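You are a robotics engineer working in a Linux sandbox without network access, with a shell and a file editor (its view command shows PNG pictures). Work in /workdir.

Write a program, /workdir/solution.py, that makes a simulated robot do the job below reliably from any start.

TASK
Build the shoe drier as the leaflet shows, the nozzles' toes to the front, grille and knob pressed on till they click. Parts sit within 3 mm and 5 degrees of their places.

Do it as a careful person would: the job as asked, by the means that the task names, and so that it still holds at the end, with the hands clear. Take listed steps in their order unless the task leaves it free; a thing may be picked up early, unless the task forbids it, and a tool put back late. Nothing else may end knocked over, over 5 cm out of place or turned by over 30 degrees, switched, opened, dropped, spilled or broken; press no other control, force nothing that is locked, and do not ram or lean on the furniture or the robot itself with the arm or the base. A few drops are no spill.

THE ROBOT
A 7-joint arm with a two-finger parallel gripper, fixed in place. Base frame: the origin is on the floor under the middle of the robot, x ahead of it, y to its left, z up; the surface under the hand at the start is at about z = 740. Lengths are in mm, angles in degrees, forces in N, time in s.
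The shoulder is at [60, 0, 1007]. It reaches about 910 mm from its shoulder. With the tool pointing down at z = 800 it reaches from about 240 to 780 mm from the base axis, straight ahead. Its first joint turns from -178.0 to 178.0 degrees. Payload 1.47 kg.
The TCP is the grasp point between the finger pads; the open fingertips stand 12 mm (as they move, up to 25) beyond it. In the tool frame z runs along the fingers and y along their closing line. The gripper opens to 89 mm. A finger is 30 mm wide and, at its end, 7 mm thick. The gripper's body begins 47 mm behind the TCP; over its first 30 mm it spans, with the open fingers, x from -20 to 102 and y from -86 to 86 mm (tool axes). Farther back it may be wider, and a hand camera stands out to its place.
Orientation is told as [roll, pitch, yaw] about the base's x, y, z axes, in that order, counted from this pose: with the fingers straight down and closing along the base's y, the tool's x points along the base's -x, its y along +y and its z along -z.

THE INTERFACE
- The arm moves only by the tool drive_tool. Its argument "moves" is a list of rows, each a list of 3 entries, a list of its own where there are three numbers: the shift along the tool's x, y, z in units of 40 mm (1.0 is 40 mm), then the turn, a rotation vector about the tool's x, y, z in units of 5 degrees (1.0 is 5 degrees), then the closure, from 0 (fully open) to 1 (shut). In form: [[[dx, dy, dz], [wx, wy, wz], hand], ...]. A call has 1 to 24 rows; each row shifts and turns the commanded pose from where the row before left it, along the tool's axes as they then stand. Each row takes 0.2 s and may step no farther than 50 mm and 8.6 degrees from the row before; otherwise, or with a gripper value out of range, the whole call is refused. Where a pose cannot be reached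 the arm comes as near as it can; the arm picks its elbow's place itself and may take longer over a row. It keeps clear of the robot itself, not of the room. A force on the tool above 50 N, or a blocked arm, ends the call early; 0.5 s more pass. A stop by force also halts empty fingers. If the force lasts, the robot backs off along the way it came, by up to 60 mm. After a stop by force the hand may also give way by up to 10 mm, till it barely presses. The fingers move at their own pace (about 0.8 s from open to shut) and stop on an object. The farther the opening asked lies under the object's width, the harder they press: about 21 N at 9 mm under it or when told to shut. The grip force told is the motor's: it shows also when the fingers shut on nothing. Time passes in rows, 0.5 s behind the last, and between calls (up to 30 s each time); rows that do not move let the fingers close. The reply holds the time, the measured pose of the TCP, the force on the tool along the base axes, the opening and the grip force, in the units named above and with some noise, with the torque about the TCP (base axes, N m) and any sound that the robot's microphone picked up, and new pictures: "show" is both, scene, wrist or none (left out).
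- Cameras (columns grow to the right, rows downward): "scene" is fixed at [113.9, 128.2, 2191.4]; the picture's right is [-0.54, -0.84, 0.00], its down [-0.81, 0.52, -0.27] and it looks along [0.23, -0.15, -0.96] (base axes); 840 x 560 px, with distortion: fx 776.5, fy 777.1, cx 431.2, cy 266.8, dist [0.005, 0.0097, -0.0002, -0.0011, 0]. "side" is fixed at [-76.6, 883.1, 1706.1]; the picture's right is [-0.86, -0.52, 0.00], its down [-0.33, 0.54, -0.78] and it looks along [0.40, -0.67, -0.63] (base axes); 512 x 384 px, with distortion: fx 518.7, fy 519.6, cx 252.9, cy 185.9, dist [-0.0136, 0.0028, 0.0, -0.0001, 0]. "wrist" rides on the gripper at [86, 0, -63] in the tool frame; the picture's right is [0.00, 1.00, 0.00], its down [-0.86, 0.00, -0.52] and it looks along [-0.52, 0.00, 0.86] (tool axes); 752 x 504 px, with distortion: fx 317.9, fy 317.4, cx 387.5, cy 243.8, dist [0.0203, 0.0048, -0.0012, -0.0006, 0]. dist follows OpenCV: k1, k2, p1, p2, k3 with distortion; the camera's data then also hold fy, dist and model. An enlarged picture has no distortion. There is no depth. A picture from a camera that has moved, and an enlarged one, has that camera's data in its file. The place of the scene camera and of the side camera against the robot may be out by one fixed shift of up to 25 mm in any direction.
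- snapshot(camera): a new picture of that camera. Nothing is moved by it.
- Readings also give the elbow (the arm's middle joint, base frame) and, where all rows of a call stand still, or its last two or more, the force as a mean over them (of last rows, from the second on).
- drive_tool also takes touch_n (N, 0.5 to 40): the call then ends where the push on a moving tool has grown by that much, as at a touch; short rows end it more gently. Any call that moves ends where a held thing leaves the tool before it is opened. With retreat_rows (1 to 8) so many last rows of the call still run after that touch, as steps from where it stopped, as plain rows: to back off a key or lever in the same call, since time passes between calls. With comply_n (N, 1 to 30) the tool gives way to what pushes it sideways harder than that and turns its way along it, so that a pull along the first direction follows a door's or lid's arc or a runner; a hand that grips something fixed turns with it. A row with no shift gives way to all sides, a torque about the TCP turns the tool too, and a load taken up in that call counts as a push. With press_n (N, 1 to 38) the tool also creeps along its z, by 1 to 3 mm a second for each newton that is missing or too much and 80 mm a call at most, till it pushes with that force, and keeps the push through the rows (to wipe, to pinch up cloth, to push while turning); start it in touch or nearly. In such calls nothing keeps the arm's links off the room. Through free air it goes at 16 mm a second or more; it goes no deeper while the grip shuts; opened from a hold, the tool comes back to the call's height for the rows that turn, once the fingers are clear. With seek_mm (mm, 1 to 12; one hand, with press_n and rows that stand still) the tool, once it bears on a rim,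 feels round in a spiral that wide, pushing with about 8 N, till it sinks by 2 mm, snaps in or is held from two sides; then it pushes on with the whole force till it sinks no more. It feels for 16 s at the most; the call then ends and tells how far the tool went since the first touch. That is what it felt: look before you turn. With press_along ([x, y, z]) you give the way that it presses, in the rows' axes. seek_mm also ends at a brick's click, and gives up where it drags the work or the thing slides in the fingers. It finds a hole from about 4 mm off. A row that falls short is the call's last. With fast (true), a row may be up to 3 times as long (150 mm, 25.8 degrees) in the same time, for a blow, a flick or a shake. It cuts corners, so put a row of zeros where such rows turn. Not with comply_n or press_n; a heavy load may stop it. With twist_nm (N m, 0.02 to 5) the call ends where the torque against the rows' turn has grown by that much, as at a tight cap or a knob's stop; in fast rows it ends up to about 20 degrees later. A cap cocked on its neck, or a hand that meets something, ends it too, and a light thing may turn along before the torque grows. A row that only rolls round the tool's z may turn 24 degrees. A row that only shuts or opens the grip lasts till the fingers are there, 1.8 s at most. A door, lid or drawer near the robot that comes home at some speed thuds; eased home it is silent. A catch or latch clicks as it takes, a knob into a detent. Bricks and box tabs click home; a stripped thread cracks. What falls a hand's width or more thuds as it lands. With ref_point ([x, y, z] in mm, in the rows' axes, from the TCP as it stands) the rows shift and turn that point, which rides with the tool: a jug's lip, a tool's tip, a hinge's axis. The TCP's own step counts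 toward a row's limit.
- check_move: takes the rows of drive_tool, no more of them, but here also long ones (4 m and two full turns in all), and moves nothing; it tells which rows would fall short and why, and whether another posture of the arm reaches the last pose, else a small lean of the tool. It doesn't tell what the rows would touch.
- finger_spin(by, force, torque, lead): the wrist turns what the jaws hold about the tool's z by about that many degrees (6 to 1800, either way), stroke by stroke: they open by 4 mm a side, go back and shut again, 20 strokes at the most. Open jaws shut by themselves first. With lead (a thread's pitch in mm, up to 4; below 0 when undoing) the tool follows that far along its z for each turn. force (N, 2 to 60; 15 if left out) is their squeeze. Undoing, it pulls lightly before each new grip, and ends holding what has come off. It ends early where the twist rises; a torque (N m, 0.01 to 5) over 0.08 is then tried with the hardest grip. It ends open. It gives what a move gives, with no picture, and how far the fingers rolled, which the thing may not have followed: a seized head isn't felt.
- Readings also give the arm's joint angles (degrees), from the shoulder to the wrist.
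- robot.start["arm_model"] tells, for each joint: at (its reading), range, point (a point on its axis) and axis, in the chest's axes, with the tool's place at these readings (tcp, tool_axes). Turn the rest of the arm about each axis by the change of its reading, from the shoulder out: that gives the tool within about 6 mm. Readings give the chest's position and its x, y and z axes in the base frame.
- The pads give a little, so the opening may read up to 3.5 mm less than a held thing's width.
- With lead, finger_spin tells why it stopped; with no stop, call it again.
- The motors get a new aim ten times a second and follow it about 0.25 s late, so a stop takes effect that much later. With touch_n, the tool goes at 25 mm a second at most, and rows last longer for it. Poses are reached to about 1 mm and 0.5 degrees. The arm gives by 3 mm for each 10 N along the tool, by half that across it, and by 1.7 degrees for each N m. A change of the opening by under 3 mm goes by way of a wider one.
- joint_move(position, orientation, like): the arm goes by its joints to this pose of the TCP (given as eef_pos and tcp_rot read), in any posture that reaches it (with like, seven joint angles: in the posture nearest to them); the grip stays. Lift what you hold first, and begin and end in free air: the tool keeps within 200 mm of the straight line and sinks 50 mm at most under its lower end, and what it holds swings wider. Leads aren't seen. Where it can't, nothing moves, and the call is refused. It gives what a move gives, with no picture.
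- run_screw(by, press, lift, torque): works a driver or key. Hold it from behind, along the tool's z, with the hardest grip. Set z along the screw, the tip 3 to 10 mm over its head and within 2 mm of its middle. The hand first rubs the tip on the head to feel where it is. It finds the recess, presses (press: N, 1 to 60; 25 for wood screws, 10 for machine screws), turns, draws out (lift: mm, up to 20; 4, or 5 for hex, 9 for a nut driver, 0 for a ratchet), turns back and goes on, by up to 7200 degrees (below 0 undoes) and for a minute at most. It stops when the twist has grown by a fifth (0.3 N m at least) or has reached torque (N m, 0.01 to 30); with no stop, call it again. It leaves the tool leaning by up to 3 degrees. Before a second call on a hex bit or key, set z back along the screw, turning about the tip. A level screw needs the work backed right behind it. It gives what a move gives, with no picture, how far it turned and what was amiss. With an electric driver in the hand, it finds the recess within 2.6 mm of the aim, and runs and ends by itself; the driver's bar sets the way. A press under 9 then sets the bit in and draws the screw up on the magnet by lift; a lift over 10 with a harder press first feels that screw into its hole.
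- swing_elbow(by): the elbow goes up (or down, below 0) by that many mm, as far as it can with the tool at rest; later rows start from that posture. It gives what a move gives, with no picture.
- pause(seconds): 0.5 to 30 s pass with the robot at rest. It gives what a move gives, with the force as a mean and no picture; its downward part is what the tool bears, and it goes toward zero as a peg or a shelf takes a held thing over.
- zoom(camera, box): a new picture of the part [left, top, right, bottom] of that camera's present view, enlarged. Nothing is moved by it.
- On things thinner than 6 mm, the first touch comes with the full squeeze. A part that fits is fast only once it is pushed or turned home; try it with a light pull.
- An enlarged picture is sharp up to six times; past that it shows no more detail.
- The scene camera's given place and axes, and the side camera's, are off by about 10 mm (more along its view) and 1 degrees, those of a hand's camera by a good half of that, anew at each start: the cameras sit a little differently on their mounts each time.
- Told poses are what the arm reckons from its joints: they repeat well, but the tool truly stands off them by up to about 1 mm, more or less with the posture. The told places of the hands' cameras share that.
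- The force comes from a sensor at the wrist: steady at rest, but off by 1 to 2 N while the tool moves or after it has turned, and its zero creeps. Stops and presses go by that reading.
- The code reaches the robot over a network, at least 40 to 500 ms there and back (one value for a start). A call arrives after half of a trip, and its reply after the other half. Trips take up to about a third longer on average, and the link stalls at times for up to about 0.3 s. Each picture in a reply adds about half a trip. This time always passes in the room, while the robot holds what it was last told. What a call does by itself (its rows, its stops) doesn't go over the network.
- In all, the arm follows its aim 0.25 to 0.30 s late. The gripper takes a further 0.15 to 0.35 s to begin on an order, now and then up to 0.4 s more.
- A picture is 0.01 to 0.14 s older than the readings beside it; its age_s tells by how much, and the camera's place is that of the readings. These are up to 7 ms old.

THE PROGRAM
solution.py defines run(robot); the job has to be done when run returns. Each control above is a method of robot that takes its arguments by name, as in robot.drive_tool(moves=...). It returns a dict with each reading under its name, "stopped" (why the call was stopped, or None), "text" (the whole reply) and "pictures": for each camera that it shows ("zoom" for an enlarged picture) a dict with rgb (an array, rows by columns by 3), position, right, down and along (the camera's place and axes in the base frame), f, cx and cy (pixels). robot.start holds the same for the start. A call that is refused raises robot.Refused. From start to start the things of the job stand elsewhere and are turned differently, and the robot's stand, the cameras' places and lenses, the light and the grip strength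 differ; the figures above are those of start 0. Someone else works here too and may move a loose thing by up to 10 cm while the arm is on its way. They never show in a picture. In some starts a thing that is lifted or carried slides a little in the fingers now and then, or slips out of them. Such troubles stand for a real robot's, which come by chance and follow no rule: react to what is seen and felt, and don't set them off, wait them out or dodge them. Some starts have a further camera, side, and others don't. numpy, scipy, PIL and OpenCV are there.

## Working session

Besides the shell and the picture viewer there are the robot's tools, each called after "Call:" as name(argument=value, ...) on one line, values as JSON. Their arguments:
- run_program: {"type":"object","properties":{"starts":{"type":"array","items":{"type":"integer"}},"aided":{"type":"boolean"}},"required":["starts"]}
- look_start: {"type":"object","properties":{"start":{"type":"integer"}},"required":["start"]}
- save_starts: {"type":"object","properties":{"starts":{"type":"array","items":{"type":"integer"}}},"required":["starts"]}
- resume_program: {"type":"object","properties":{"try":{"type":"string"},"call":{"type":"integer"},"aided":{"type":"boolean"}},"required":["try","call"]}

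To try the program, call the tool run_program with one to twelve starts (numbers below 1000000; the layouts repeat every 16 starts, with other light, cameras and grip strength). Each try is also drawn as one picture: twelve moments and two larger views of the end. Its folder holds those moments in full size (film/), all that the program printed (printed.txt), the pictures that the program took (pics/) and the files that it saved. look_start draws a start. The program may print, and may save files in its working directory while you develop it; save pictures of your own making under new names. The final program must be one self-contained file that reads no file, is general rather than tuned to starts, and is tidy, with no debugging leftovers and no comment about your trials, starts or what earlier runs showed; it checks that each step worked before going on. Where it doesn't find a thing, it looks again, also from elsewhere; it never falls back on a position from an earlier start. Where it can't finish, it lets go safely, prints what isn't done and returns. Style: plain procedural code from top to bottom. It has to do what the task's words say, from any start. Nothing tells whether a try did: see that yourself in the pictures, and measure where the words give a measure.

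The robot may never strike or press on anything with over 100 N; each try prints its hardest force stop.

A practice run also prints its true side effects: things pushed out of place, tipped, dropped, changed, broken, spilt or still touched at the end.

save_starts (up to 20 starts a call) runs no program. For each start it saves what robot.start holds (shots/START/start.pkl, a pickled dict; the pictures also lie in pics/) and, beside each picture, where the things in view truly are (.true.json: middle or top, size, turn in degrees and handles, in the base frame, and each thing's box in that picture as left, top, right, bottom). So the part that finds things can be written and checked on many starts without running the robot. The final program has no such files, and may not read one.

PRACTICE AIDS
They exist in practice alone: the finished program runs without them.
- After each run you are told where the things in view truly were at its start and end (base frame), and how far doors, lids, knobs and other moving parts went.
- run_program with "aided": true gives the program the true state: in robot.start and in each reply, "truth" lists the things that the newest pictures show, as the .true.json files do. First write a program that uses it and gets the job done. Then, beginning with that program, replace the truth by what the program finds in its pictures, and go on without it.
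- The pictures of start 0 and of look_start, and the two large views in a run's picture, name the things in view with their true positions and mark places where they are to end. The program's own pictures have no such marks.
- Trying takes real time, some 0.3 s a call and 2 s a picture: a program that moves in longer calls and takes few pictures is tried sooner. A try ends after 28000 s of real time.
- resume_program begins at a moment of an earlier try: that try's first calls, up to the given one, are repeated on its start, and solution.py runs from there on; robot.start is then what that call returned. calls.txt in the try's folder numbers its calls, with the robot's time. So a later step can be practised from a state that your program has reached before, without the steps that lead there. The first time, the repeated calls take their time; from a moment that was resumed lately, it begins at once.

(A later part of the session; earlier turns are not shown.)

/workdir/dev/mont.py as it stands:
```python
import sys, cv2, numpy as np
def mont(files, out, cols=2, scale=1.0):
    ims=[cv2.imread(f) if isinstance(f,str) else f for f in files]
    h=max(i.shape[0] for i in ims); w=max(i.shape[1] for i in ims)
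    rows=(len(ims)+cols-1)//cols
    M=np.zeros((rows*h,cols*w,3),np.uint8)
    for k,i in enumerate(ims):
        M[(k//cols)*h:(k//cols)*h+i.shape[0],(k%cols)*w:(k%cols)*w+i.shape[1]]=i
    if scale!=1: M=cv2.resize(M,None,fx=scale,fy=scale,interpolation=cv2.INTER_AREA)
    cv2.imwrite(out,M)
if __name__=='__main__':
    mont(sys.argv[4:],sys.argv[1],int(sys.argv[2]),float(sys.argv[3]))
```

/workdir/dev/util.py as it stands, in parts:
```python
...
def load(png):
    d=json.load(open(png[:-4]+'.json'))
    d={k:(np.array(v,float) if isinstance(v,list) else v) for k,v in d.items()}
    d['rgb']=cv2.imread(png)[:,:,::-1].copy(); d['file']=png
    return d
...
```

View /workdir/v/a.png

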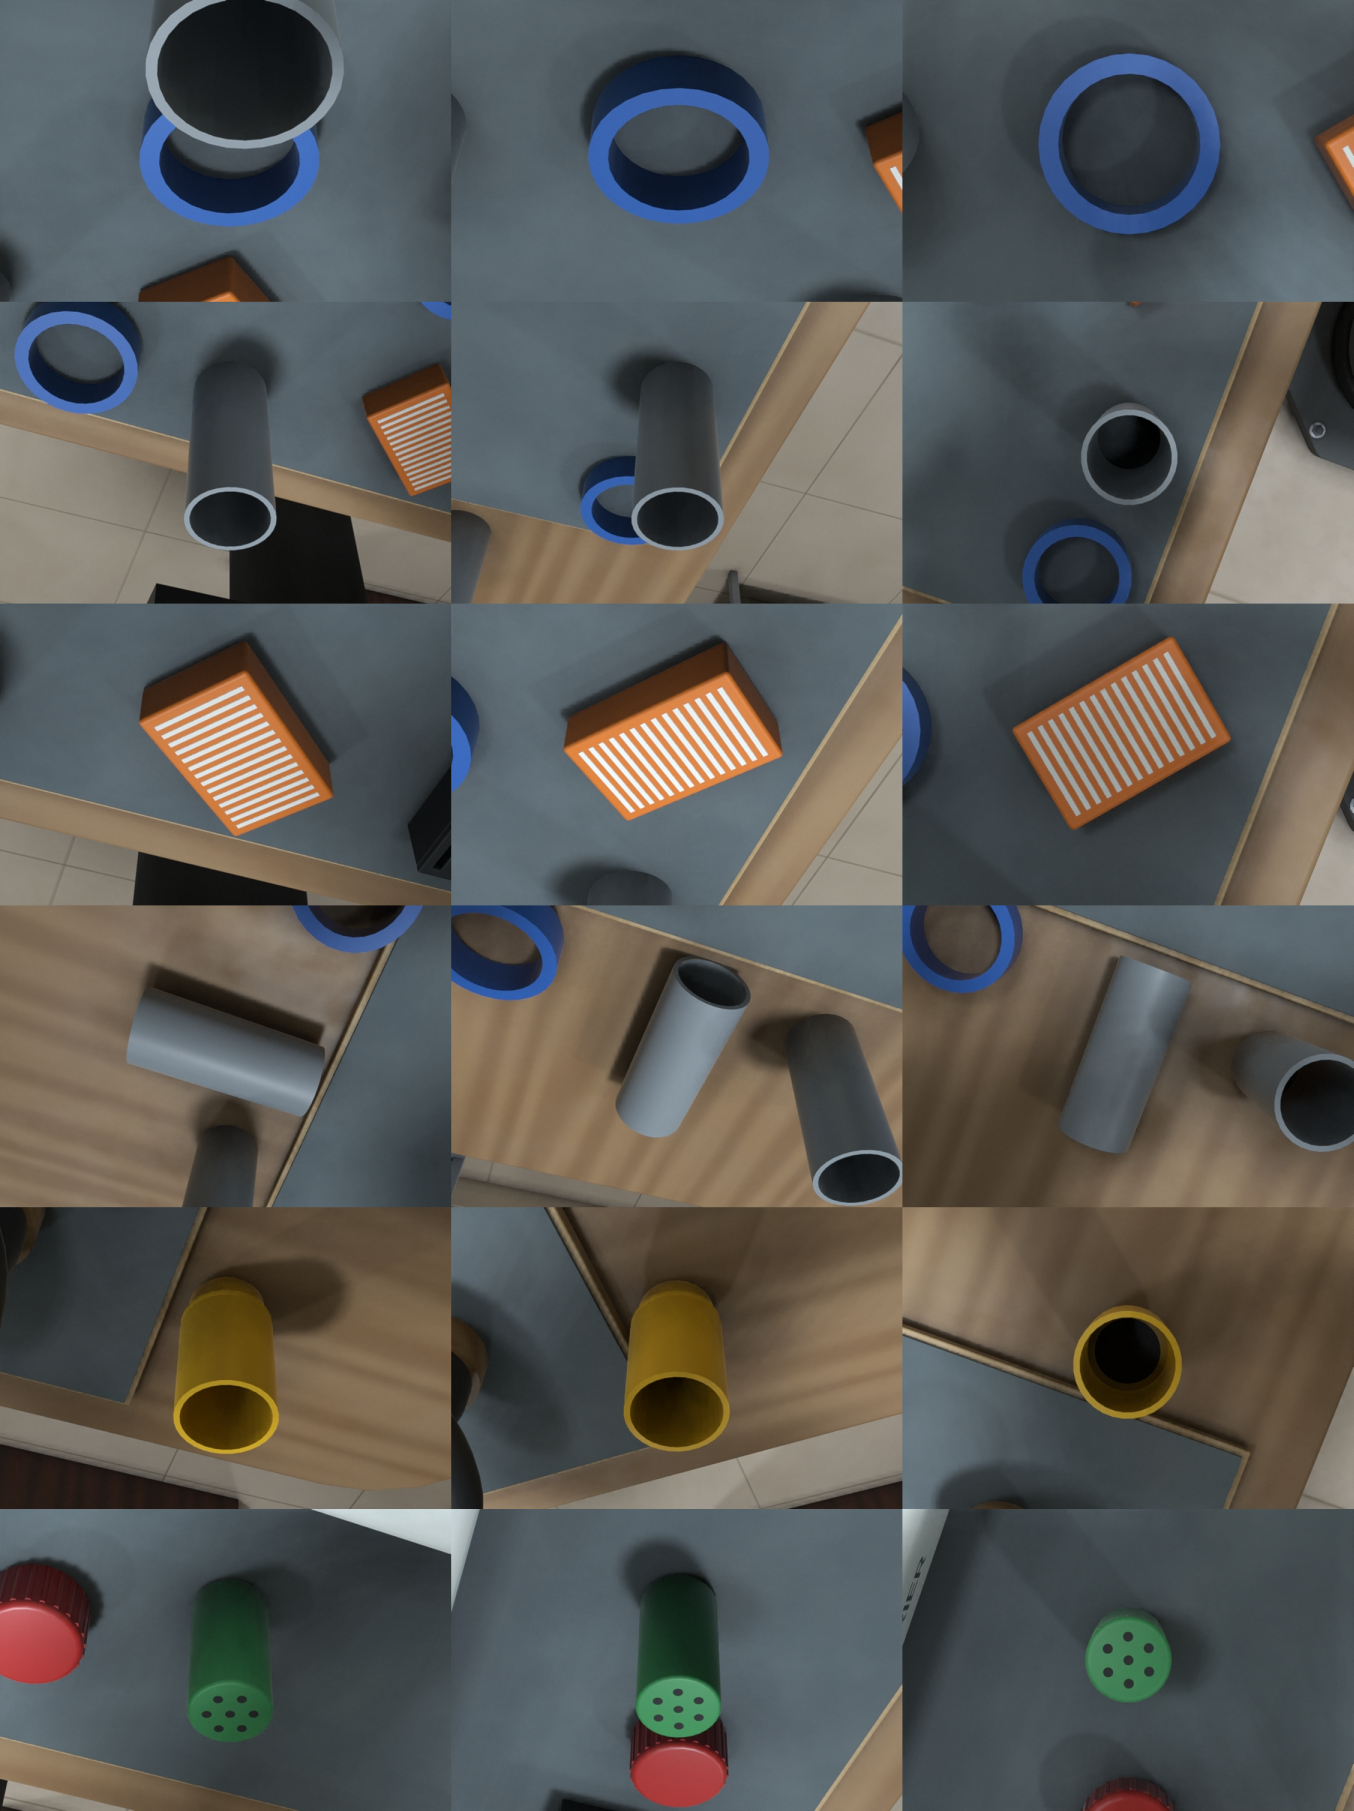

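View /workdir/v/b.png

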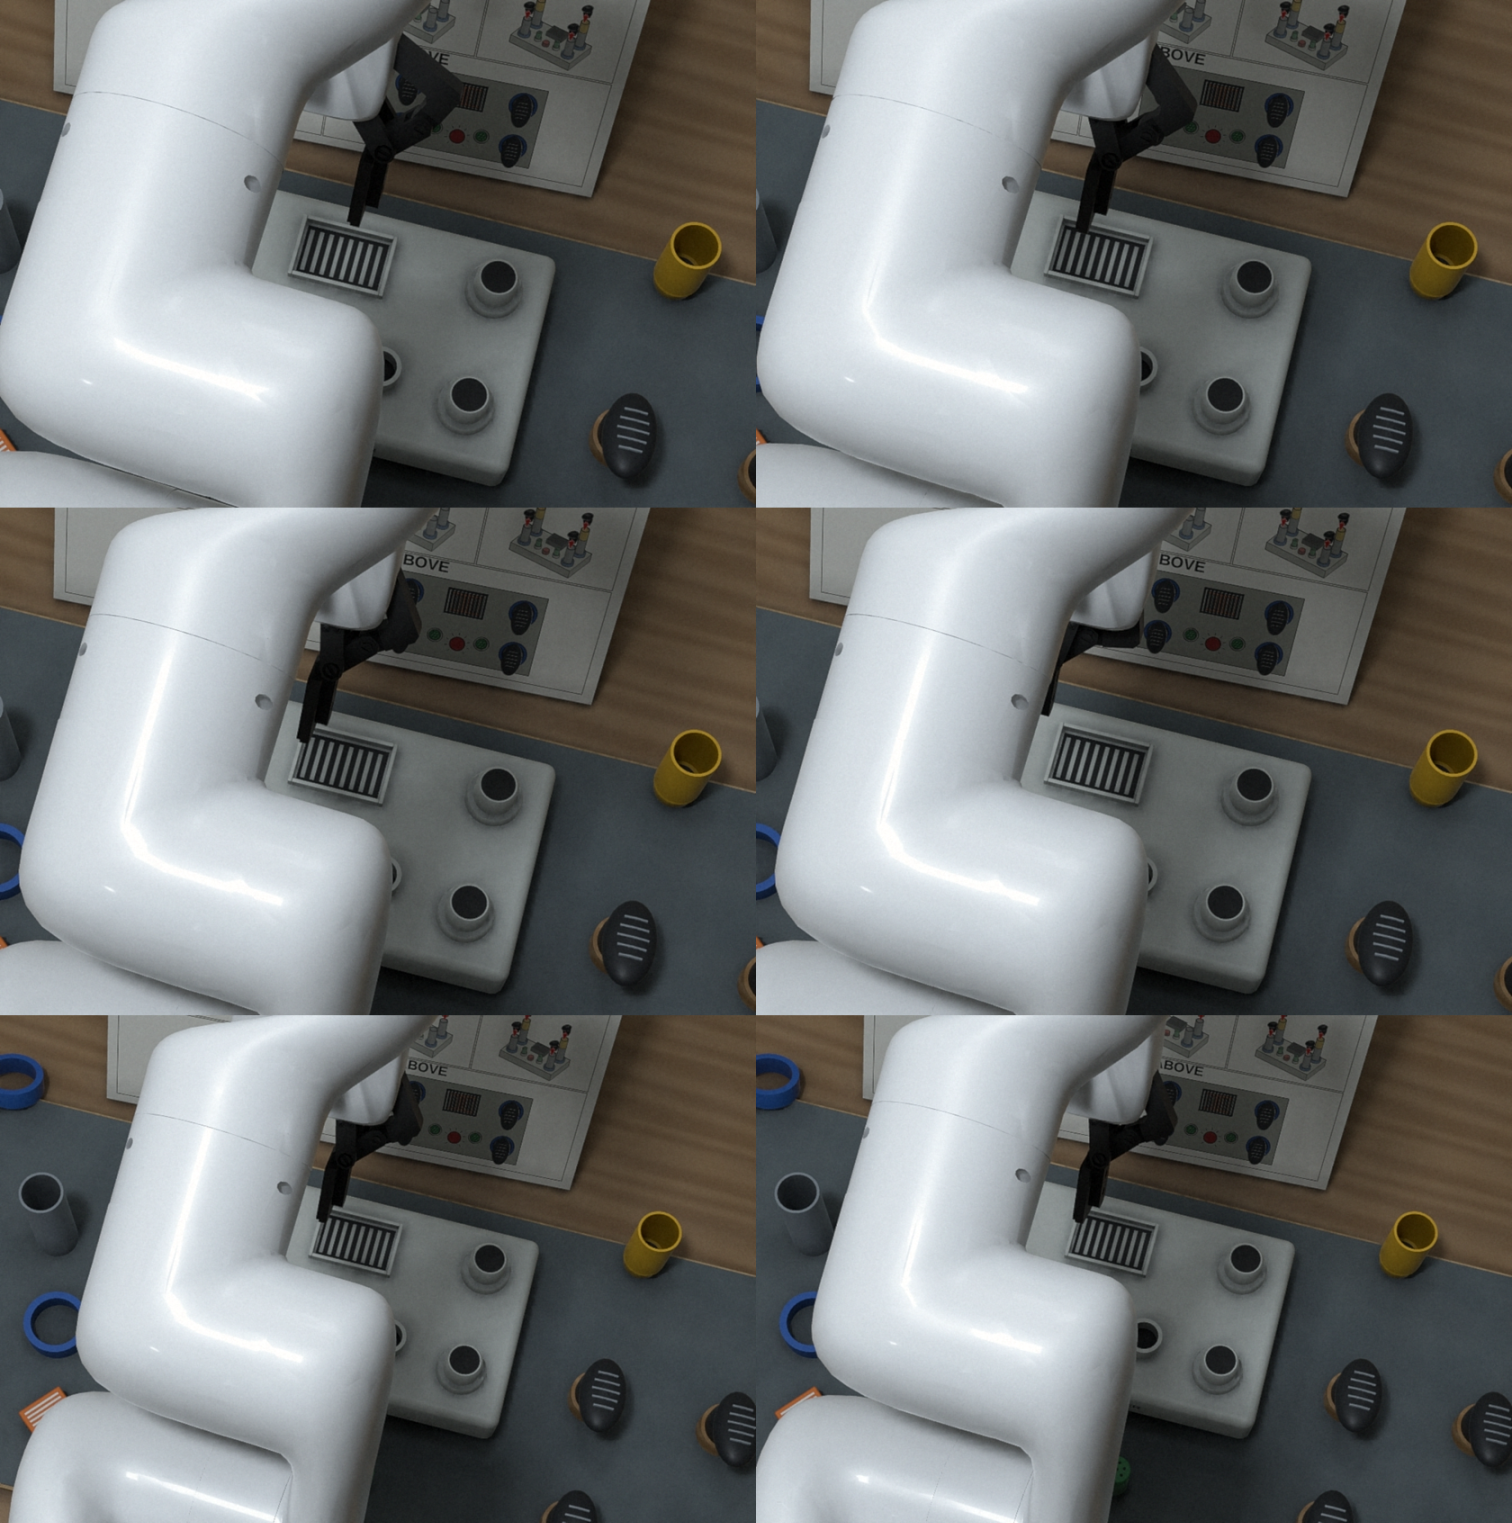

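View /workdir/v/c.png

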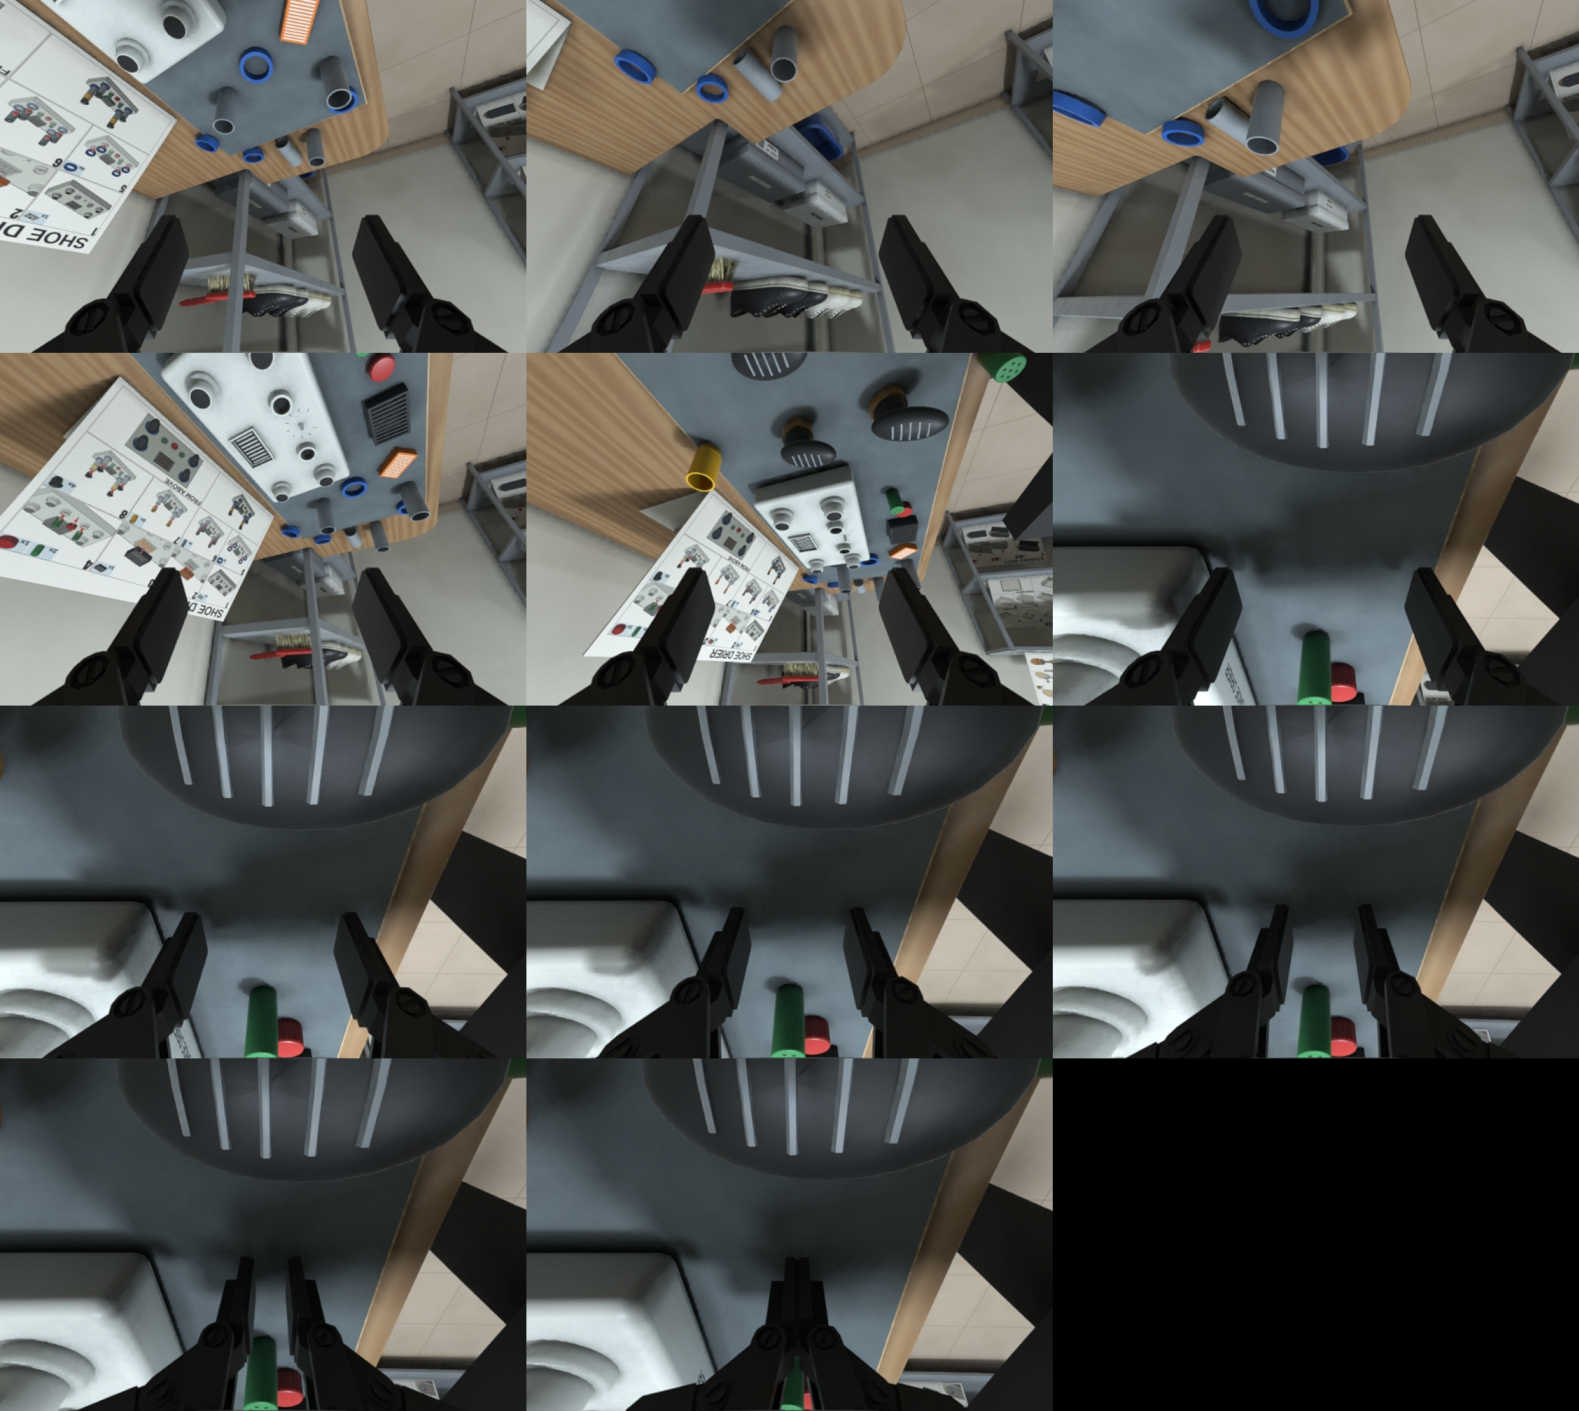

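```bash
cd /workdir; mkdir -p src; cat > src/a_geom.py <<'EOF'
"""Build the shoe drier in the leaflet's order, by sight and by touch.

Lengths are in mm, angles in degrees and forces in N; a pose is a 4 x 4 matrix.
"""
import itertools

import cv2
import numpy as np
from numpy.linalg import inv, norm
from scipy import ndimage
from scipy.optimize import least_squares
from scipy.spatial.transform import Rotation


# ---------------------------------------------------------------- poses

def shift(x, y, z):
    pose = np.eye(4)
    pose[:3, 3] = x, y, z
    return pose


def turn(axes, angles):
    pose = np.eye(4)
    pose[:3, :3] = Rotation.from_euler(axes, angles, degrees=True).as_matrix()
    return pose


def spin(vector):
    pose = np.eye(4)
    pose[:3, :3] = Rotation.from_rotvec(vector, degrees=True).as_matrix()
    return pose


def spin_of(pose):
    return Rotation.from_matrix(pose[..., :3, :3]).as_rotvec(degrees=True)


def moved_to(pose, point):
    return shift(*(point - pose[:3, 3])) @ pose


def apply(pose, points):
    return np.asarray(points, float) @ pose[:3, :3].T + pose[:3, 3]


def unit(vectors):
    return vectors / np.maximum(norm(vectors, axis=-1, keepdims=True), 1e-9)


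def heading(vector):
    return np.degrees(np.arctan2(vector[..., 1], vector[..., 0]))


def wrapped(angle):
    return (angle + 180) % 360 - 180


def angle_between(a, b):
    return np.degrees(np.arccos(np.clip(unit(a) @ unit(b), -1, 1)))


def swing(a, b):
    """The shortest turn that takes direction a to direction b."""
    return spin(unit(np.cross(a, b)) * angle_between(a, b))


def grid(*axes):
    return np.stack(np.meshgrid(*axes, indexing="ij"), -1).astype(float)


# ---------------------------------------------------------------- solids

# A solid's form lists the groups of axes in which it is round.
BOX, ROUND, EGG = ([0], [1], [2]), ([0, 1], [2]), ([0, 1, 2],)


def solid(form, pose, half, bore=0):
    return {"form": form, "pose": pose, "half": np.array(half, float), "bore": bore}


def cylinder(radius, low, high, bore=0, at=(0, 0)):
    return solid(ROUND, shift(*at, (low + high) / 2), (radius, radius, (high - low) / 2), bore)


def block(xs, ys, zs):
    ends = np.array([xs, ys, zs], float)
    return solid(BOX, shift(*ends.mean(1)), np.ptp(ends, axis=1) / 2)


def placed(pose, solids):
    return [dict(body, pose=pose @ body["pose"]) for body in solids]


def local(body, points):
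    return (points - body["pose"][:3, 3]) @ body["pose"][:3, :3]


def distance(solids, points, within=1e4):
    """Distance of each point from the nearest solid (negative inside), up to `within`."""
    nearest = np.full(points.shape[:-1], float(within))
    flat = points.reshape(-1, 3)
    low, high = flat.min(0) - within, flat.max(0) + within
    for body in solids:
        middle, extent = body["pose"][:3, 3], np.abs(body["pose"][:3, :3]) @ body["half"]
        if (middle + extent < low).any() or (middle - extent > high).any():
            continue
        q, half = local(body, points), body["half"]
        if body["form"] == EGG:
            scale = norm(q / half, axis=-1) + 1e-9
            gap = scale * (scale - 1) / (norm(q / half ** 2, axis=-1) + 1e-9)
        else:
            gaps = np.array([norm(q[..., axes], axis=-1) - half[axes[0]] for axes in body["form"]])
            if body["bore"]:
                gaps[0] = np.maximum(gaps[0], body["bore"] - half[0] - gaps[0])
            gap = norm(np.maximum(gaps, 0), axis=0) + np.minimum(gaps.max(0), 0)
        nearest = np.minimum(nearest, gap)
    return nearest


def passage(start, way):
    """Where lines enter and leave the unit ball."""
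    a, b = (way * way).sum(-1) + 1e-12, (start * way).sum(-1)
    root = np.sqrt(np.maximum(b * b - a * ((start * start).sum(-1) - 1), 0))
    return (-b - root) / a, (-b + root) / a


def hidden(solids, points, eye):
    """Which of the points the solids hide from the eye."""
    covered = np.zeros(len(points), bool)
    for body in solids:
        start, half = local(body, points), body["half"] - 0.2
        way = local(body, eye) - start
        spans = np.array([passage(start[:, axes] / half[axes], way[:, axes] / half[axes])
                          for axes in body["form"]])
        first, last = np.maximum(spans[:, 0].max(0), 0), np.minimum(spans[:, 1].min(0), 1)
        through = last > first
        if body["bore"]:
            bore = body["bore"] + 0.2
            enter, leave = passage(start[:, :2] / bore, way[:, :2] / bore)
            through &= (first < enter) | (last > leave)
        covered |= through
    return covered


# An edge is an array of points, each paired with a second one a little farther along it.

def circle(radius, height, at=(0, 0)):
    angles = np.linspace(0, 2 * np.pi, int(np.clip(3 * radius, 6, 48)), endpoint=False)
    angles = angles[:, None] + [0, 0.01]
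    return np.stack([at[0] + radius * np.cos(angles), at[1] + radius * np.sin(angles),
                     np.full(angles.shape, height)], -1)


def line(a, b, step=3):
    a, b = np.array(a, float), np.array(b, float)
    count = int(np.clip(norm(b - a) / step, 2, 30))
    along = (np.arange(count)[:, None] + [0.5, 0.55]) / count
    return a + along[..., None] * (b - a)


def edges_of(body, eye):
    """The creases of a solid, and its contour as seen from the eye."""
    half, eye = body["half"], local(body, eye)
    if body["form"] == BOX:
        corners = np.array(list(itertools.product((-1, 1), repeat=3)))
        edges = [line(a * half, b * half) for a, b in itertools.combinations(corners, 2)
                 if (a != b).sum() == 1]
    elif body["form"] == ROUND:
        edges = [circle(radius, z) for radius in (half[0], body["bore"]) if radius
                 for z in (-half[2], half[2])]
        if norm(eye[:2]) > half[0]:
            aside = np.arccos(half[0] / norm(eye[:2]))
            for angle in np.arctan2(eye[1], eye[0]) + np.array([-aside, aside]):
                x, y = half[0] * np.cos(angle), half[0] * np.sin(angle)
                edges.append(line((x, y, -half[2]), (x, y, half[2])))
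    else:
        near = min(1 / norm(eye / half), 0.9)
        rim = circle(20 * np.sqrt(1 - near ** 2), 20 * near) / 20
        edges = [apply(swing(np.array([0, 0, 1.0]), eye / half), rim) * half]
    return apply(body["pose"], np.concatenate(edges))


def skin(solids, step):
    """Points spread over the surfaces of the solids."""
    points = []
    for body in solids:
        cube = grid(*[np.linspace(-1, 1, int(np.ceil(2 * half / step)) + 1) for half in body["half"]])
        cube = cube[np.abs(cube).max(-1) == 1]
        for axes in body["form"]:
            cube[:, axes] = unit(cube[:, axes]) * np.abs(cube[:, axes]).max(1, keepdims=True)
        cube *= body["half"]
        points.append(apply(body["pose"], cube[norm(cube[:, :2], axis=1) >= body["bore"]]))
    return np.concatenate(points)
EOF
cat > dev/meas.py <<'EOF'
from util import *
exec(open('/workdir/src/a_geom.py').read())
def mkview(f):
    d=load(f); T=np.eye(4); T[:3,:3]=Rot.from_matrix(np.array([d['right'],d['down'],d['along']]).T).as_matrix(); T[:3,3]=d['position']
    if 'dist' in d:
        K=np.array([[d['f'],0,d['cx']],[0,d['fy'],d['cy']],[0,0,1]]); K2=K.copy(); K2[1,1]=d['f']
        d['rgb']=cv2.undistort(d['rgb'],K,d['dist'],None,K2)
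    d['told']=T; d['sm']=cv2.GaussianBlur(d['rgb'].astype(np.float32),(0,0),0.9); return d
def proj(v,P,X=np.eye(4),fs=0,dc=(-.5,-.5)):
    q=apply(inv(v['told']@X),P); return q[...,:2]/q[...,2:]*v['f']*(1+fs)+[v['cx']+dc[0],v['cy']+dc[1]]
def T6(p): return shift(*p[:3])@spin(p[3:6])
def search(v,uv,n,R,thr=1.5,sat=8):
    s=np.arange(-R-1,R+1.01,.5); t=np.stack([-n[:,1],n[:,0]],-1)
    prof=0
    for o in (-1.5,0,1.5):
        pts=(uv[:,None]+s[None,:,None]*n[:,None]+o*t[:,None]).astype(np.float32)
        prof=prof+cv2.remap(v['sm'],pts[...,0],pts[...,1],cv2.INTER_CUBIC,borderMode=cv2.BORDER_REPLICATE)/3
    g=norm(prof[:,2:]-prof[:,:-2],axis=-1); s=s[1:-1]
    a,b,c=g[:,:-2],g[:,1:-1],g[:,2:]; s=s[1:-1]
    sc=(b>=a)&(b>c)&(b>thr); sc=sc*b/(b+sat)*np.exp(-(s/R)**2)
    k=sc.argmax(1); i=np.arange(len(k))
    off=s[k]+.25*(a[i,k]-c[i,k])/(a[i,k]-2*b[i,k]+c[i,k]-1e-9)
    return off,sc[i,k]
def fit(views,model,p0,sig,Rs=(12,8,5,3,2,2),cam=None,draw=None,thr=2,sat=8):
    """model(p,eye)->edges,occluders ; cam(p,i)->X,fs,dc. Edge point counts must not depend on p."""
    p=np.array(p0,float); p0=p.copy(); sig=np.array(sig,float)
    for R in Rs:
        A=[];b=[];W=[];ims=[];vi=[]
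        for i,v in enumerate(views):
            c=cam(p,i); eye=(v['told']@c[0])[:3,3]
            E,occ=model(p,eye); uv=proj(v,E,*c)
            ok=~hidden(occ,E[:,0],eye)&(uv[:,0]>3).all(1)&(uv[:,0]<np.array(v['rgb'].shape[1::-1])-4).all(1)
            if ok.sum()==0: continue
            t=unit(uv[ok,1]-uv[ok,0]); n=np.stack([-t[:,1],t[:,0]],-1); u=uv[ok,0]
            off,w=search(v,u,n,R,thr,sat)
            J=[]
            for k in range(len(p)):
                for h in (1e-4,-1e-4):
                    q=p.copy(); q[k]+=h; E2=model(q,eye)[0]
                    if len(E2)==len(E): break
                J.append(((proj(v,E2[ok,0],*cam(q,i))-u)*n).sum(1)/h)
            A.append(np.array(J).T); b.append(np.where(w>0,off,0)); W.append(w); vi.append(np.full(len(w),i))
            if draw and R==Rs[-1]:
                im=np.clip(v['rgb'][:,:,::-1]*1.3,0,255).astype(np.uint8).copy()
                for x,ww,o in zip(u,w,off): cv2.circle(im,tuple(int(round(z*8)) for z in x),8,(0,255,0) if ww>0 and abs(o)<1 else (0,0,255),-1,cv2.LINE_AA,3)
                ims.append(im)
        A=np.concatenate(A);b=np.concatenate(b);W=np.concatenate(W); d=np.zeros(len(p))
        for _ in range(10):
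            w=W/(1+((b-A@d)/(R/5))**2)**1.5
            d=np.linalg.solve(A.T@(A*w[:,None])+np.diag(1/sig**2),A.T@(w*b)-(p-p0)/sig**2)
        p+=d
    r=(b-A@d)[W>0]; print('n',len(b),'found',(W>0).mean().round(2),'med res',np.median(abs(r)).round(3))
    if draw: mont(ims[:6],draw,min(3,len(ims)),0.8)
    return p
EOF
cat > dev/m1.py <<'EOF'
from meas import *
V1=[mkview(f'/workdir/runs/004_start18/pics/{k:03d}_zoom.png') for k in (4,6,8,11,13,16,18,21,23,26)]
V2=[mkview(f'/workdir/runs/005_start16/pics/{k:03d}_zoom.png') for k in (4,6,9,13,16)]
def discs(v):
    g=cv2.GaussianBlur(cv2.cvtColor(v['rgb'],cv2.COLOR_RGB2GRAY),(0,0),1)
    out=[]
    for c in cv2.findContours((g<75).astype(np.uint8),cv2.RETR_LIST,cv2.CHAIN_APPROX_NONE)[0]:
        if len(c)<60: continue
        e=cv2.fitEllipse(c); a=cv2.contourArea(c)
        if abs(a/(np.pi/4*e[1][0]*e[1][1])-1)<.02: out.append(e[0])
    return np.array(out)
res={}
for name,V,B in (('18',V1,(660,100)),('16',V2,(610,-50))):
    D=[discs(v) for v in V]
    def pts(p): return apply(shift(p[6],p[7],p[8])@turn('z',p[9]),[[sx*p[10],sy*p[11],0] for sx in (-1,1) for sy in (-1,1)])
    p=np.array([0,0,0,0,0,0,*B,825,0,45,110.])
    def r(p):
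        o=[]
        for v,d in zip(V,D):
            u=proj(v,pts(p),T6(p)); e=u[:,None]-d[None]; k=norm(e,axis=-1).argmin(1); o.append(e[np.arange(4),k].ravel())
        return np.concatenate(o)
    for fs in (15,5,1): p=least_squares(r,p,loss='cauchy',f_scale=fs).x
    print(name,p,np.median(abs(r(p))))
    def model(p,eye):
        return apply(shift(p[6],p[7],p[8])@turn('z',p[9]),np.concatenate([circle(p[12],0,(sx*p[10],sy*p[11])) for sx in (-1,1) for sy in (-1,1)])),[]
    q=fit(V,model,[*p,13.1,0,-.5,-.5],[100]*13+[1e-6]*3,Rs=(4,3,2,2),cam=lambda p,i:(T6(p),p[13],p[14:16]),thr=10,sat=100); print(q)
    res[name]=q
    q=fit(V,model,[*p,13.1,0,-.5,-.5],[100]*16,Rs=(4,3,2,2),cam=lambda p,i:(T6(p),p[13]/100,p[14:16]),thr=10,sat=100); print(q)
pickle.dump(res,open('/workdir/dev/cal.pkl','wb'))
EOF
cd dev; python3 m1.py; cat ../runs/004_start18/pics/036_zoom.json;  python3 -c "
import cv2,glob
print(set(cv2.imread(f).shape for f in glob.glob('../runs/004_start18/pics/*zoom.png')))"
```

```text
18 [ -2.47   3.59   8.39  -0.64   0.1    0.14 651.71 100.84 820.46   0.16  44.81 109.51] 0.26699400334641155
n 1169 found 0.99 med res 0.155
[ -2.85   3.34   8.16  -0.68   0.18   0.05 651.68 100.81 820.87   0.27  44.77 109.38  11.96   0.    -0.5   -0.5 ]
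n 1169 found 0.99 med res 0.157
[ -2.89   3.3    8.18  -0.61   0.18   0.05 651.66 100.82 821.1    0.27  44.83 109.52  11.98  -0.22  -0.61  -1.54]
16 [  0.21   0.62  -4.57  -0.31   0.07   0.03 601.37 -50.43 821.    -0.15  44.58 109.05] 0.09876345173555023
n 693 found 1.0 med res 0.111
[  0.14   0.53  -6.13  -0.33   0.08  -0.01 601.33 -50.39 821.55  -0.1   44.73 109.41  11.86  -0.    -0.5   -0.5 ]
n 693 found 1.0 med res 0.095
[  0.64   0.63  -6.62  -0.1    0.13   0.04 601.24 -50.3  822.18  -0.17  45.12 110.39  11.96  -0.94   0.95  -2.58]
{"position": [544.7, -15.5, 958.5], "right": [1.0, 0.0036, 0.0017], "down": [0.0022, -0.8563, 0.5165], "along": [0.0033, -0.5165, -0.8563], "f": 1042.7, "cx": 260.1, "cy": 200.2, "age_s": 0.015}{(503, 752, 3)}
```

```bash
cd /workdir/dev; cat > m2.py <<'EOF'
from meas import *
V1=[mkview(f'/workdir/runs/004_start18/pics/{k:03d}_zoom.png') for k in (4,6,8,11,13,16,18,21,23,26)]
V2=[mkview(f'/workdir/runs/005_start16/pics/{k:03d}_zoom.png') for k in (4,6,9,13,16)]
res=pickle.load(open('cal.pkl','rb')); out={}
for name,V in (('18',V1),('16',V2)):
    def model(p,eye):
        return apply(shift(p[6],p[7],p[8])@turn('z',p[9])@spin([p[11],p[12],0]),np.concatenate([circle(p[10],0,(sx*45,sy*110)) for sx in (-1,1) for sy in (-1,1)])),[]
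    q=fit(V,model,[*res[name][:10],12.1,0,0],[100]*13,Rs=(4,3,2,2),cam=lambda p,i:(T6(p),),thr=10,sat=100); print(q)
    q=fit(V,model,[*res[name][:10],12.1,0,0],[100]*11+[1e-6]*2,Rs=(4,3,2,2),cam=lambda p,i:(T6(p),),thr=10,sat=100); print(q)
    out[name]=q
    B=shift(*q[6:9])@turn('z',q[9])
    names='rtop rsp zch rstep zstep ztop sx sy sro sri sz kx kr kz wx whx why wz wt bx by zb'.split()
    p0=[13.5,15,-3,20,-20,-30,-35,45,14.5,11.5,-15,-40,2.7,-16,40,22.5,32.5,-22,2.5,80,140,-70]
    def model(p,eye):
        d=dict(zip(names,p)); S=[];M=[]
        for sx in (-45,45):
            for sy in (-110,110):
                S+=[cylinder(d['rsp'],d['zstep'],d['zch'],at=(sx,sy)),cylinder(d['rstep'],d['ztop'],d['zstep'],at=(sx,sy))]
                M+=[circle(12,0,(sx,sy)),circle(d['rtop'],0,(sx,sy))]
        for s in (-1,1): S.append(cylinder(d['sro'],d['ztop'],d['sz'],d['sri'],(d['sx'],s*d['sy'])))
        S.append(cylinder(d['kr'],d['ztop'],d['kz'],0,(d['kx'],0)))
        for t in (0,d['wt']):
            c=[(d['wx']+a*(d['whx']-t),b*(d['why']-t),d['wz']) for a,b in ((1,1),(1,-1),(-1,-1),(-1,1))]
            M+=[line(c[i],c[i-1]) for i in range(4)]
        S.append(block((-d['bx'],d['bx']),(-d['by'],d['by']),(d['zb'],d['ztop'])))
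        S=placed(B,S)
        return np.concatenate([edges_of(s,eye) for s in S]+[apply(B,np.concatenate(M))]),S
    p=fit(V[::-1] if name=='16' else V[2:],model,np.array(p0)+.01,[10]*len(p0),Rs=(8,6,4,3,2,2),cam=lambda p,i:(T6(q),),draw=f'/workdir/v/{name}.png')
    print({k:round(float(x),2) for k,x in zip(names,p)})
pickle.dump(out,open('cal2.pkl','wb'))
EOF
time python3 m2.py
```

```text
n 1201 found 0.99 med res 0.167
[ -2.32   3.37   6.65  -0.68   0.06   0.33 651.7  100.86 821.    -0.03  12.02   0.07  -0.04]
n 1202 found 0.99 med res 0.183
[ -2.54   3.27   6.67  -0.7    0.11   0.18 651.67 100.89 820.97   0.12  12.03   0.    -0.  ]
n 9663 found 0.91 med res 0.3
{'rtop': 12.03, 'rsp': 15.31, 'zch': -3.65, 'rstep': 20.5, 'zstep': -18.2, 'ztop': -26.16, 'sx': -35.98, 'sy': 45.97, 'sro': 14.78, 'sri': 11.44, 'sz': -12.16, 'kx': -41.99, 'kr': 0.84, 'kz': -20.62, 'wx': 40.62, 'whx': 22.91, 'why': 33.71, 'wz': -23.21, 'wt': 2.83, 'bx': 82.19, 'by': 136.66, 'zb': -61.47}
n 693 found 1.0 med res 0.12
[  0.07   0.52  -7.84  -0.33   0.09  -0.08 601.28 -50.34 821.71  -0.04  11.92  -0.03   0.09]
n 693 found 1.0 med res 0.124
[  0.25   0.59  -7.87  -0.32   0.06   0.03 601.28 -50.33 821.73  -0.14  11.92  -0.     0.  ]
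n 6791 found 0.91 med res 0.272
{'rtop': 11.92, 'rsp': 15.22, 'zch': -4.32, 'rstep': 20.42, 'zstep': -18.31, 'ztop': -26.24, 'sx': -36.0, 'sy': 46.03, 'sro': 14.79, 'sri': 11.36, 'sz': -12.24, 'kx': -39.79, 'kr': 1.6, 'kz': -19.63, 'wx': 40.55, 'whx': 22.96, 'why': 33.59, 'wz': -23.39, 'wt': 2.79, 'bx': 82.26, 'by': 135.88, 'zb': -53.6}
real	0m4.846s
user	0m5.999s
sys	0m0.196s
```

View /workdir/v/18.png

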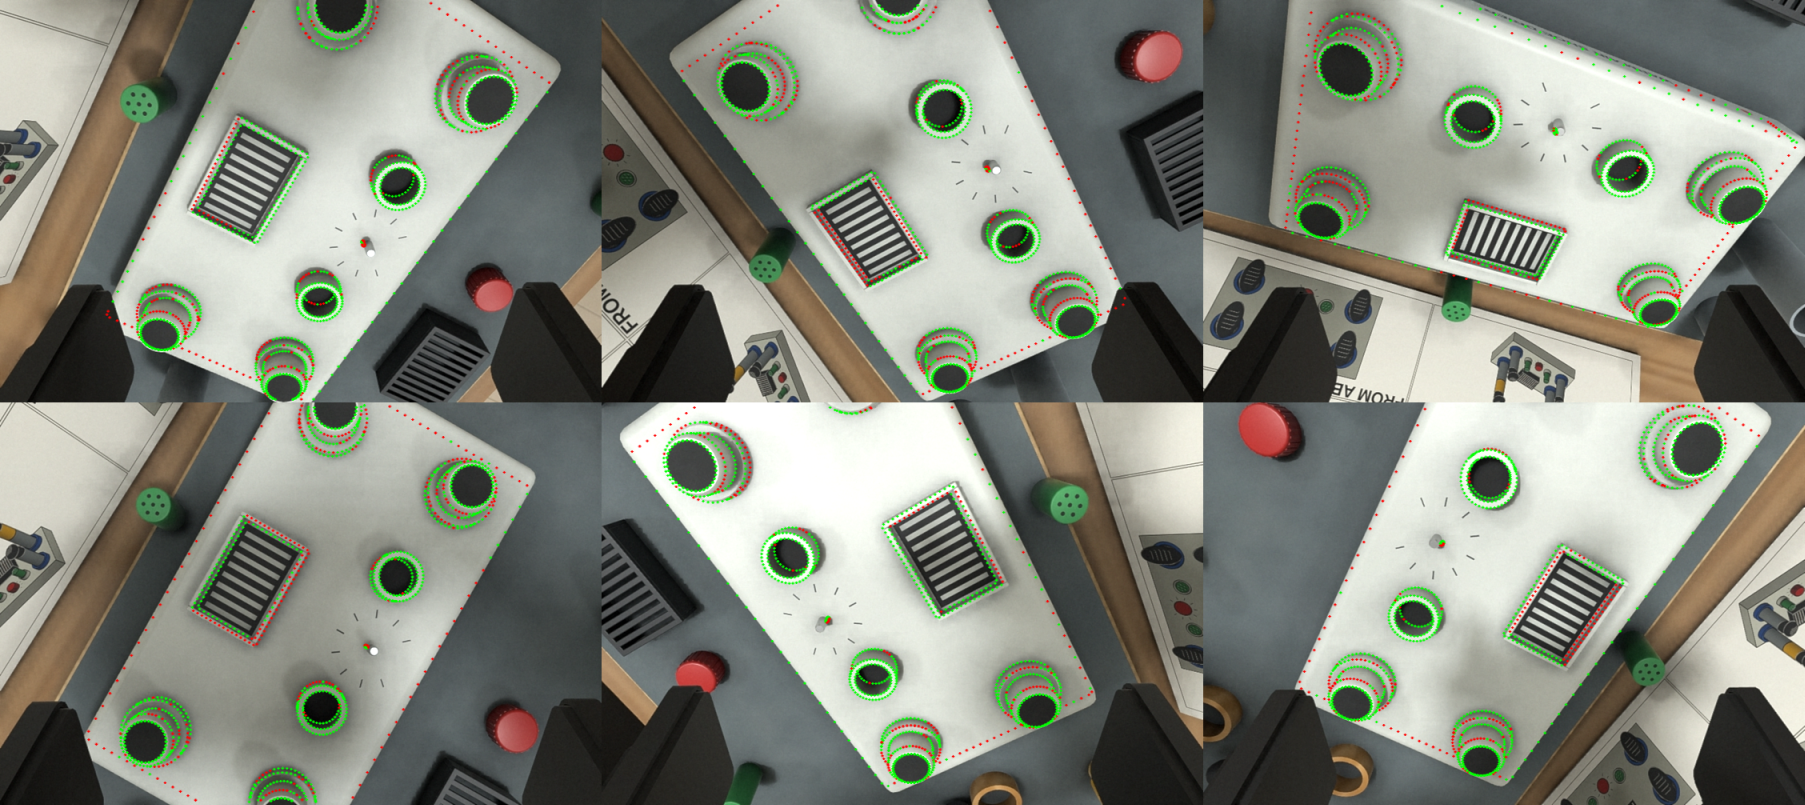

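```bash
cd /workdir/dev; cat > m3.py <<'EOF'
from meas import *
cal=pickle.load(open('cal2.pkl','rb'))
def VV(run,ks): return [mkview(glob.glob(f'/workdir/runs/00[45]_start{run}/pics/{k:03d}_*.png')[0]) for k in ks]
OUT=[]
def F(run,ks,fn,init,Rs=(14,10,8,6,4,3,2,2),draw=None,**kw):
    names=list(init); q=cal[run]
    def model(p,eye):
        T,S,M=fn(**dict(zip(names,p))); S=placed(T,S)
        return np.concatenate([edges_of(s,eye) for s in S]+([apply(T,np.concatenate(M))] if M else [])),S
    p=fit(VV(run,ks),model,np.array(list(init.values()))+.013,[10]*len(names),Rs=Rs,cam=lambda p,i:(T6(q),),draw='/workdir/v/t.png',**kw)
    OUT.append(cv2.imread('/workdir/v/t.png')[:402])
    print({k:round(float(x),2) for k,x in zip(names,p)})
def rect(x,hx,hy,z):
    c=[(x+a*hx,b*hy,z) for a,b in ((1,1),(1,-1),(-1,-1),(-1,1))]; return [line(c[i],c[i-1]) for i in range(4)]
if __name__=='__main__':
  for run,ks in (('18',(8,11,13,4,6,16,18,21,23,26)),('16',(4,6,9,13,16))):
    q=cal[run]; B=shift(*q[6:9])@turn('z',q[9])
    F(run,ks,lambda kx,ky,kr,kz:(B,[],[circle(kr*4,kz*4,(kx*4,ky*4))/4]),dict(kx=-44,ky=0,kr=2.3,kz=-10),Rs=(5,4,3,2,2))
    F(run,ks,lambda wx,hx,hy,z,t:(B,[],rect(wx,hx,hy,z)+rect(wx,hx-t,hy-t,z)),dict(wx=40,hx=22.5,hy=33.5,z=-16,t=2.8),Rs=(5,4,3,2,2))
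    F(run,ks,lambda hx,hy,z:(B,[],rect(0,hx,hy,z)),dict(hx=82,hy=147,z=-29),Rs=(8,5,4,3,2,2),thr=15)
  OUT[:]=OUT[1:2]
  F('16',(20,22,25),lambda x,y,z,r,b,h:(shift(x,y,z),[cylinder(r,0,h,b)],[]),dict(x=523,y=177,z=750,r=27,b=21,h=16))
  F('16',(29,31,34),lambda x,y,z,r,b,h:(shift(x,y,z),[cylinder(r,0,h,b)],[]),dict(x=418,y=244,z=750,r=18,b=15.7,h=85))
  F('16',(56,58,61),lambda x,y,z,r,b,h,rs,hs:(shift(x,y,z),[cylinder(r,hs,h,b),cylinder(rs,0,hs)],[]),dict(x=441,y=-484,z=741,r=18,b=15.7,h=65,rs=15,hs=16))
  F('16',(65,67,70),lambda x,y,z,r,h:(shift(x,y,z),[cylinder(r,0,h)],[]),dict(x=457,y=-102,z=750,r=11,h=44))
  V=VV('16',(43,))[0]; m=(V['sm'][...,0]>V['sm'][...,2]*1.8)&(V['sm'][...,0]>V['sm'][...,1]*1.5); ys,xs=np.nonzero(m); C=V['told']@T6(cal['16'])
  d=np.stack([(xs-V['cx'])/V['f'],(ys-V['cy'])/V['f'],xs*0+1],-1)@C[:3,:3].T; P=C[:3,3]+d*((774-C[2,3])/d[:,2:]); rc=cv2.minAreaRect(P[:,:2].astype(np.float32)); print(rc)
  a=rc[2]+(90 if rc[1][0]>rc[1][1] else 0)
  F('16',(38,40,43),lambda x,y,z,a,hx,hy,h:(shift(x,y,z)@turn('z',a),[block((-hx,hx),(-hy,hy),(0,h))],[]),dict(x=rc[0][0],y=rc[0][1],z=750,a=a,hx=19,hy=30,h=24),Rs=(20,14,10,8,6,4,3,2,2),thr=8)
  for k,fn,z in ((59,lambda s:(s[...,0]>s[...,1]*2),772),(64,lambda s:(s.max(-1)<48)&(np.arange(752)<345)&(np.arange(503)[:,None]>200)&(np.arange(503)[:,None]<345),780)):
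    V=VV('18',(k,))[0]; ys,xs=np.nonzero(fn(V['sm'])); C=V['told']@T6(cal['18'])
    d=np.stack([(xs-V['cx'])/V['f'],(ys-V['cy'])/V['f'],xs*0+1],-1)@C[:3,:3].T; P=C[:3,3]+d*((z-C[2,3])/d[:,2:]); rc=cv2.minAreaRect(P[:,:2].astype(np.float32)); print(rc)
    if k==59: F('18',(61,64,66,59),lambda x,y,z,r,h:(shift(x,y,z),[cylinder(r,0,h)],[]),dict(x=rc[0][0],y=rc[0][1],z=750,r=15,h=22))
    else: F('18',(61,64,66,59),lambda x,y,z,a,hx,hy,h:(shift(x,y,z)@turn('z',a),[block((-hx,hx),(-hy,hy),(0,h))],[]),dict(x=rc[0][0],y=rc[0][1],z=750,a=0,hx=26,hy=37,h=29))
  mont(OUT,'/workdir/v/a.png',2,.55)
EOF
time python3 m3.py | grep -v found
```

```text
{'kx': -45.99, 'ky': -0.08, 'kr': 2.08, 'kz': -14.31}
{'wx': 40.64, 'hx': 22.28, 'hy': 34.51, 'z': -19.56, 't': 2.55}
{'hx': 84.1, 'hy': 148.98, 'z': -30.18}
{'kx': -45.9, 'ky': -0.11, 'kr': 2.12, 'kz': -13.89}
{'wx': 41.07, 'hx': 21.92, 'hy': 32.43, 'z': -16.18, 't': 2.28}
{'hx': 84.58, 'hy': 149.43, 'z': -30.66}
{'x': 521.75, 'y': 176.61, 'z': 750.57, 'r': 26.99, 'b': 21.07, 'h': 15.9}
{'x': 416.81, 'y': 243.8, 'z': 750.94, 'r': 17.98, 'b': 15.85, 'h': 84.49}
{'x': 439.4, 'y': -482.65, 'z': 743.3, 'r': 17.94, 'b': 15.83, 'h': 63.26, 'rs': 14.94, 'hs': 13.6}
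{'x': 455.27, 'y': -102.06, 'z': 751.47, 'r': 10.95, 'h': 42.9}
((432.73602294921875, 145.09963989257812), (60.4609489440918, 39.17282485961914), 50.21500778198242)
{'x': 432.48, 'y': 144.96, 'z': 751.67, 'a': 140.23, 'hx': 19.6, 'hy': 30.58, 'h': 21.69}
((486.99285888671875, 101.23609161376953), (28.848918914794922, 28.933609008789062), 51.37175369262695)
{'x': 486.59, 'y': 100.7, 'z': 749.44, 'r': 14.73, 'h': 17.26}
((494.9729919433594, 175.6051788330078), (71.6773910522461, 48.137855529785156), 89.11274719238281)
{'x': 493.88, 'y': 175.48, 'z': 751.49, 'a': 0.12, 'hx': 26.25, 'hy': 37.45, 'h': 25.72}
real	0m3.876s
user	0m3.706s
sys	0m0.347s
```

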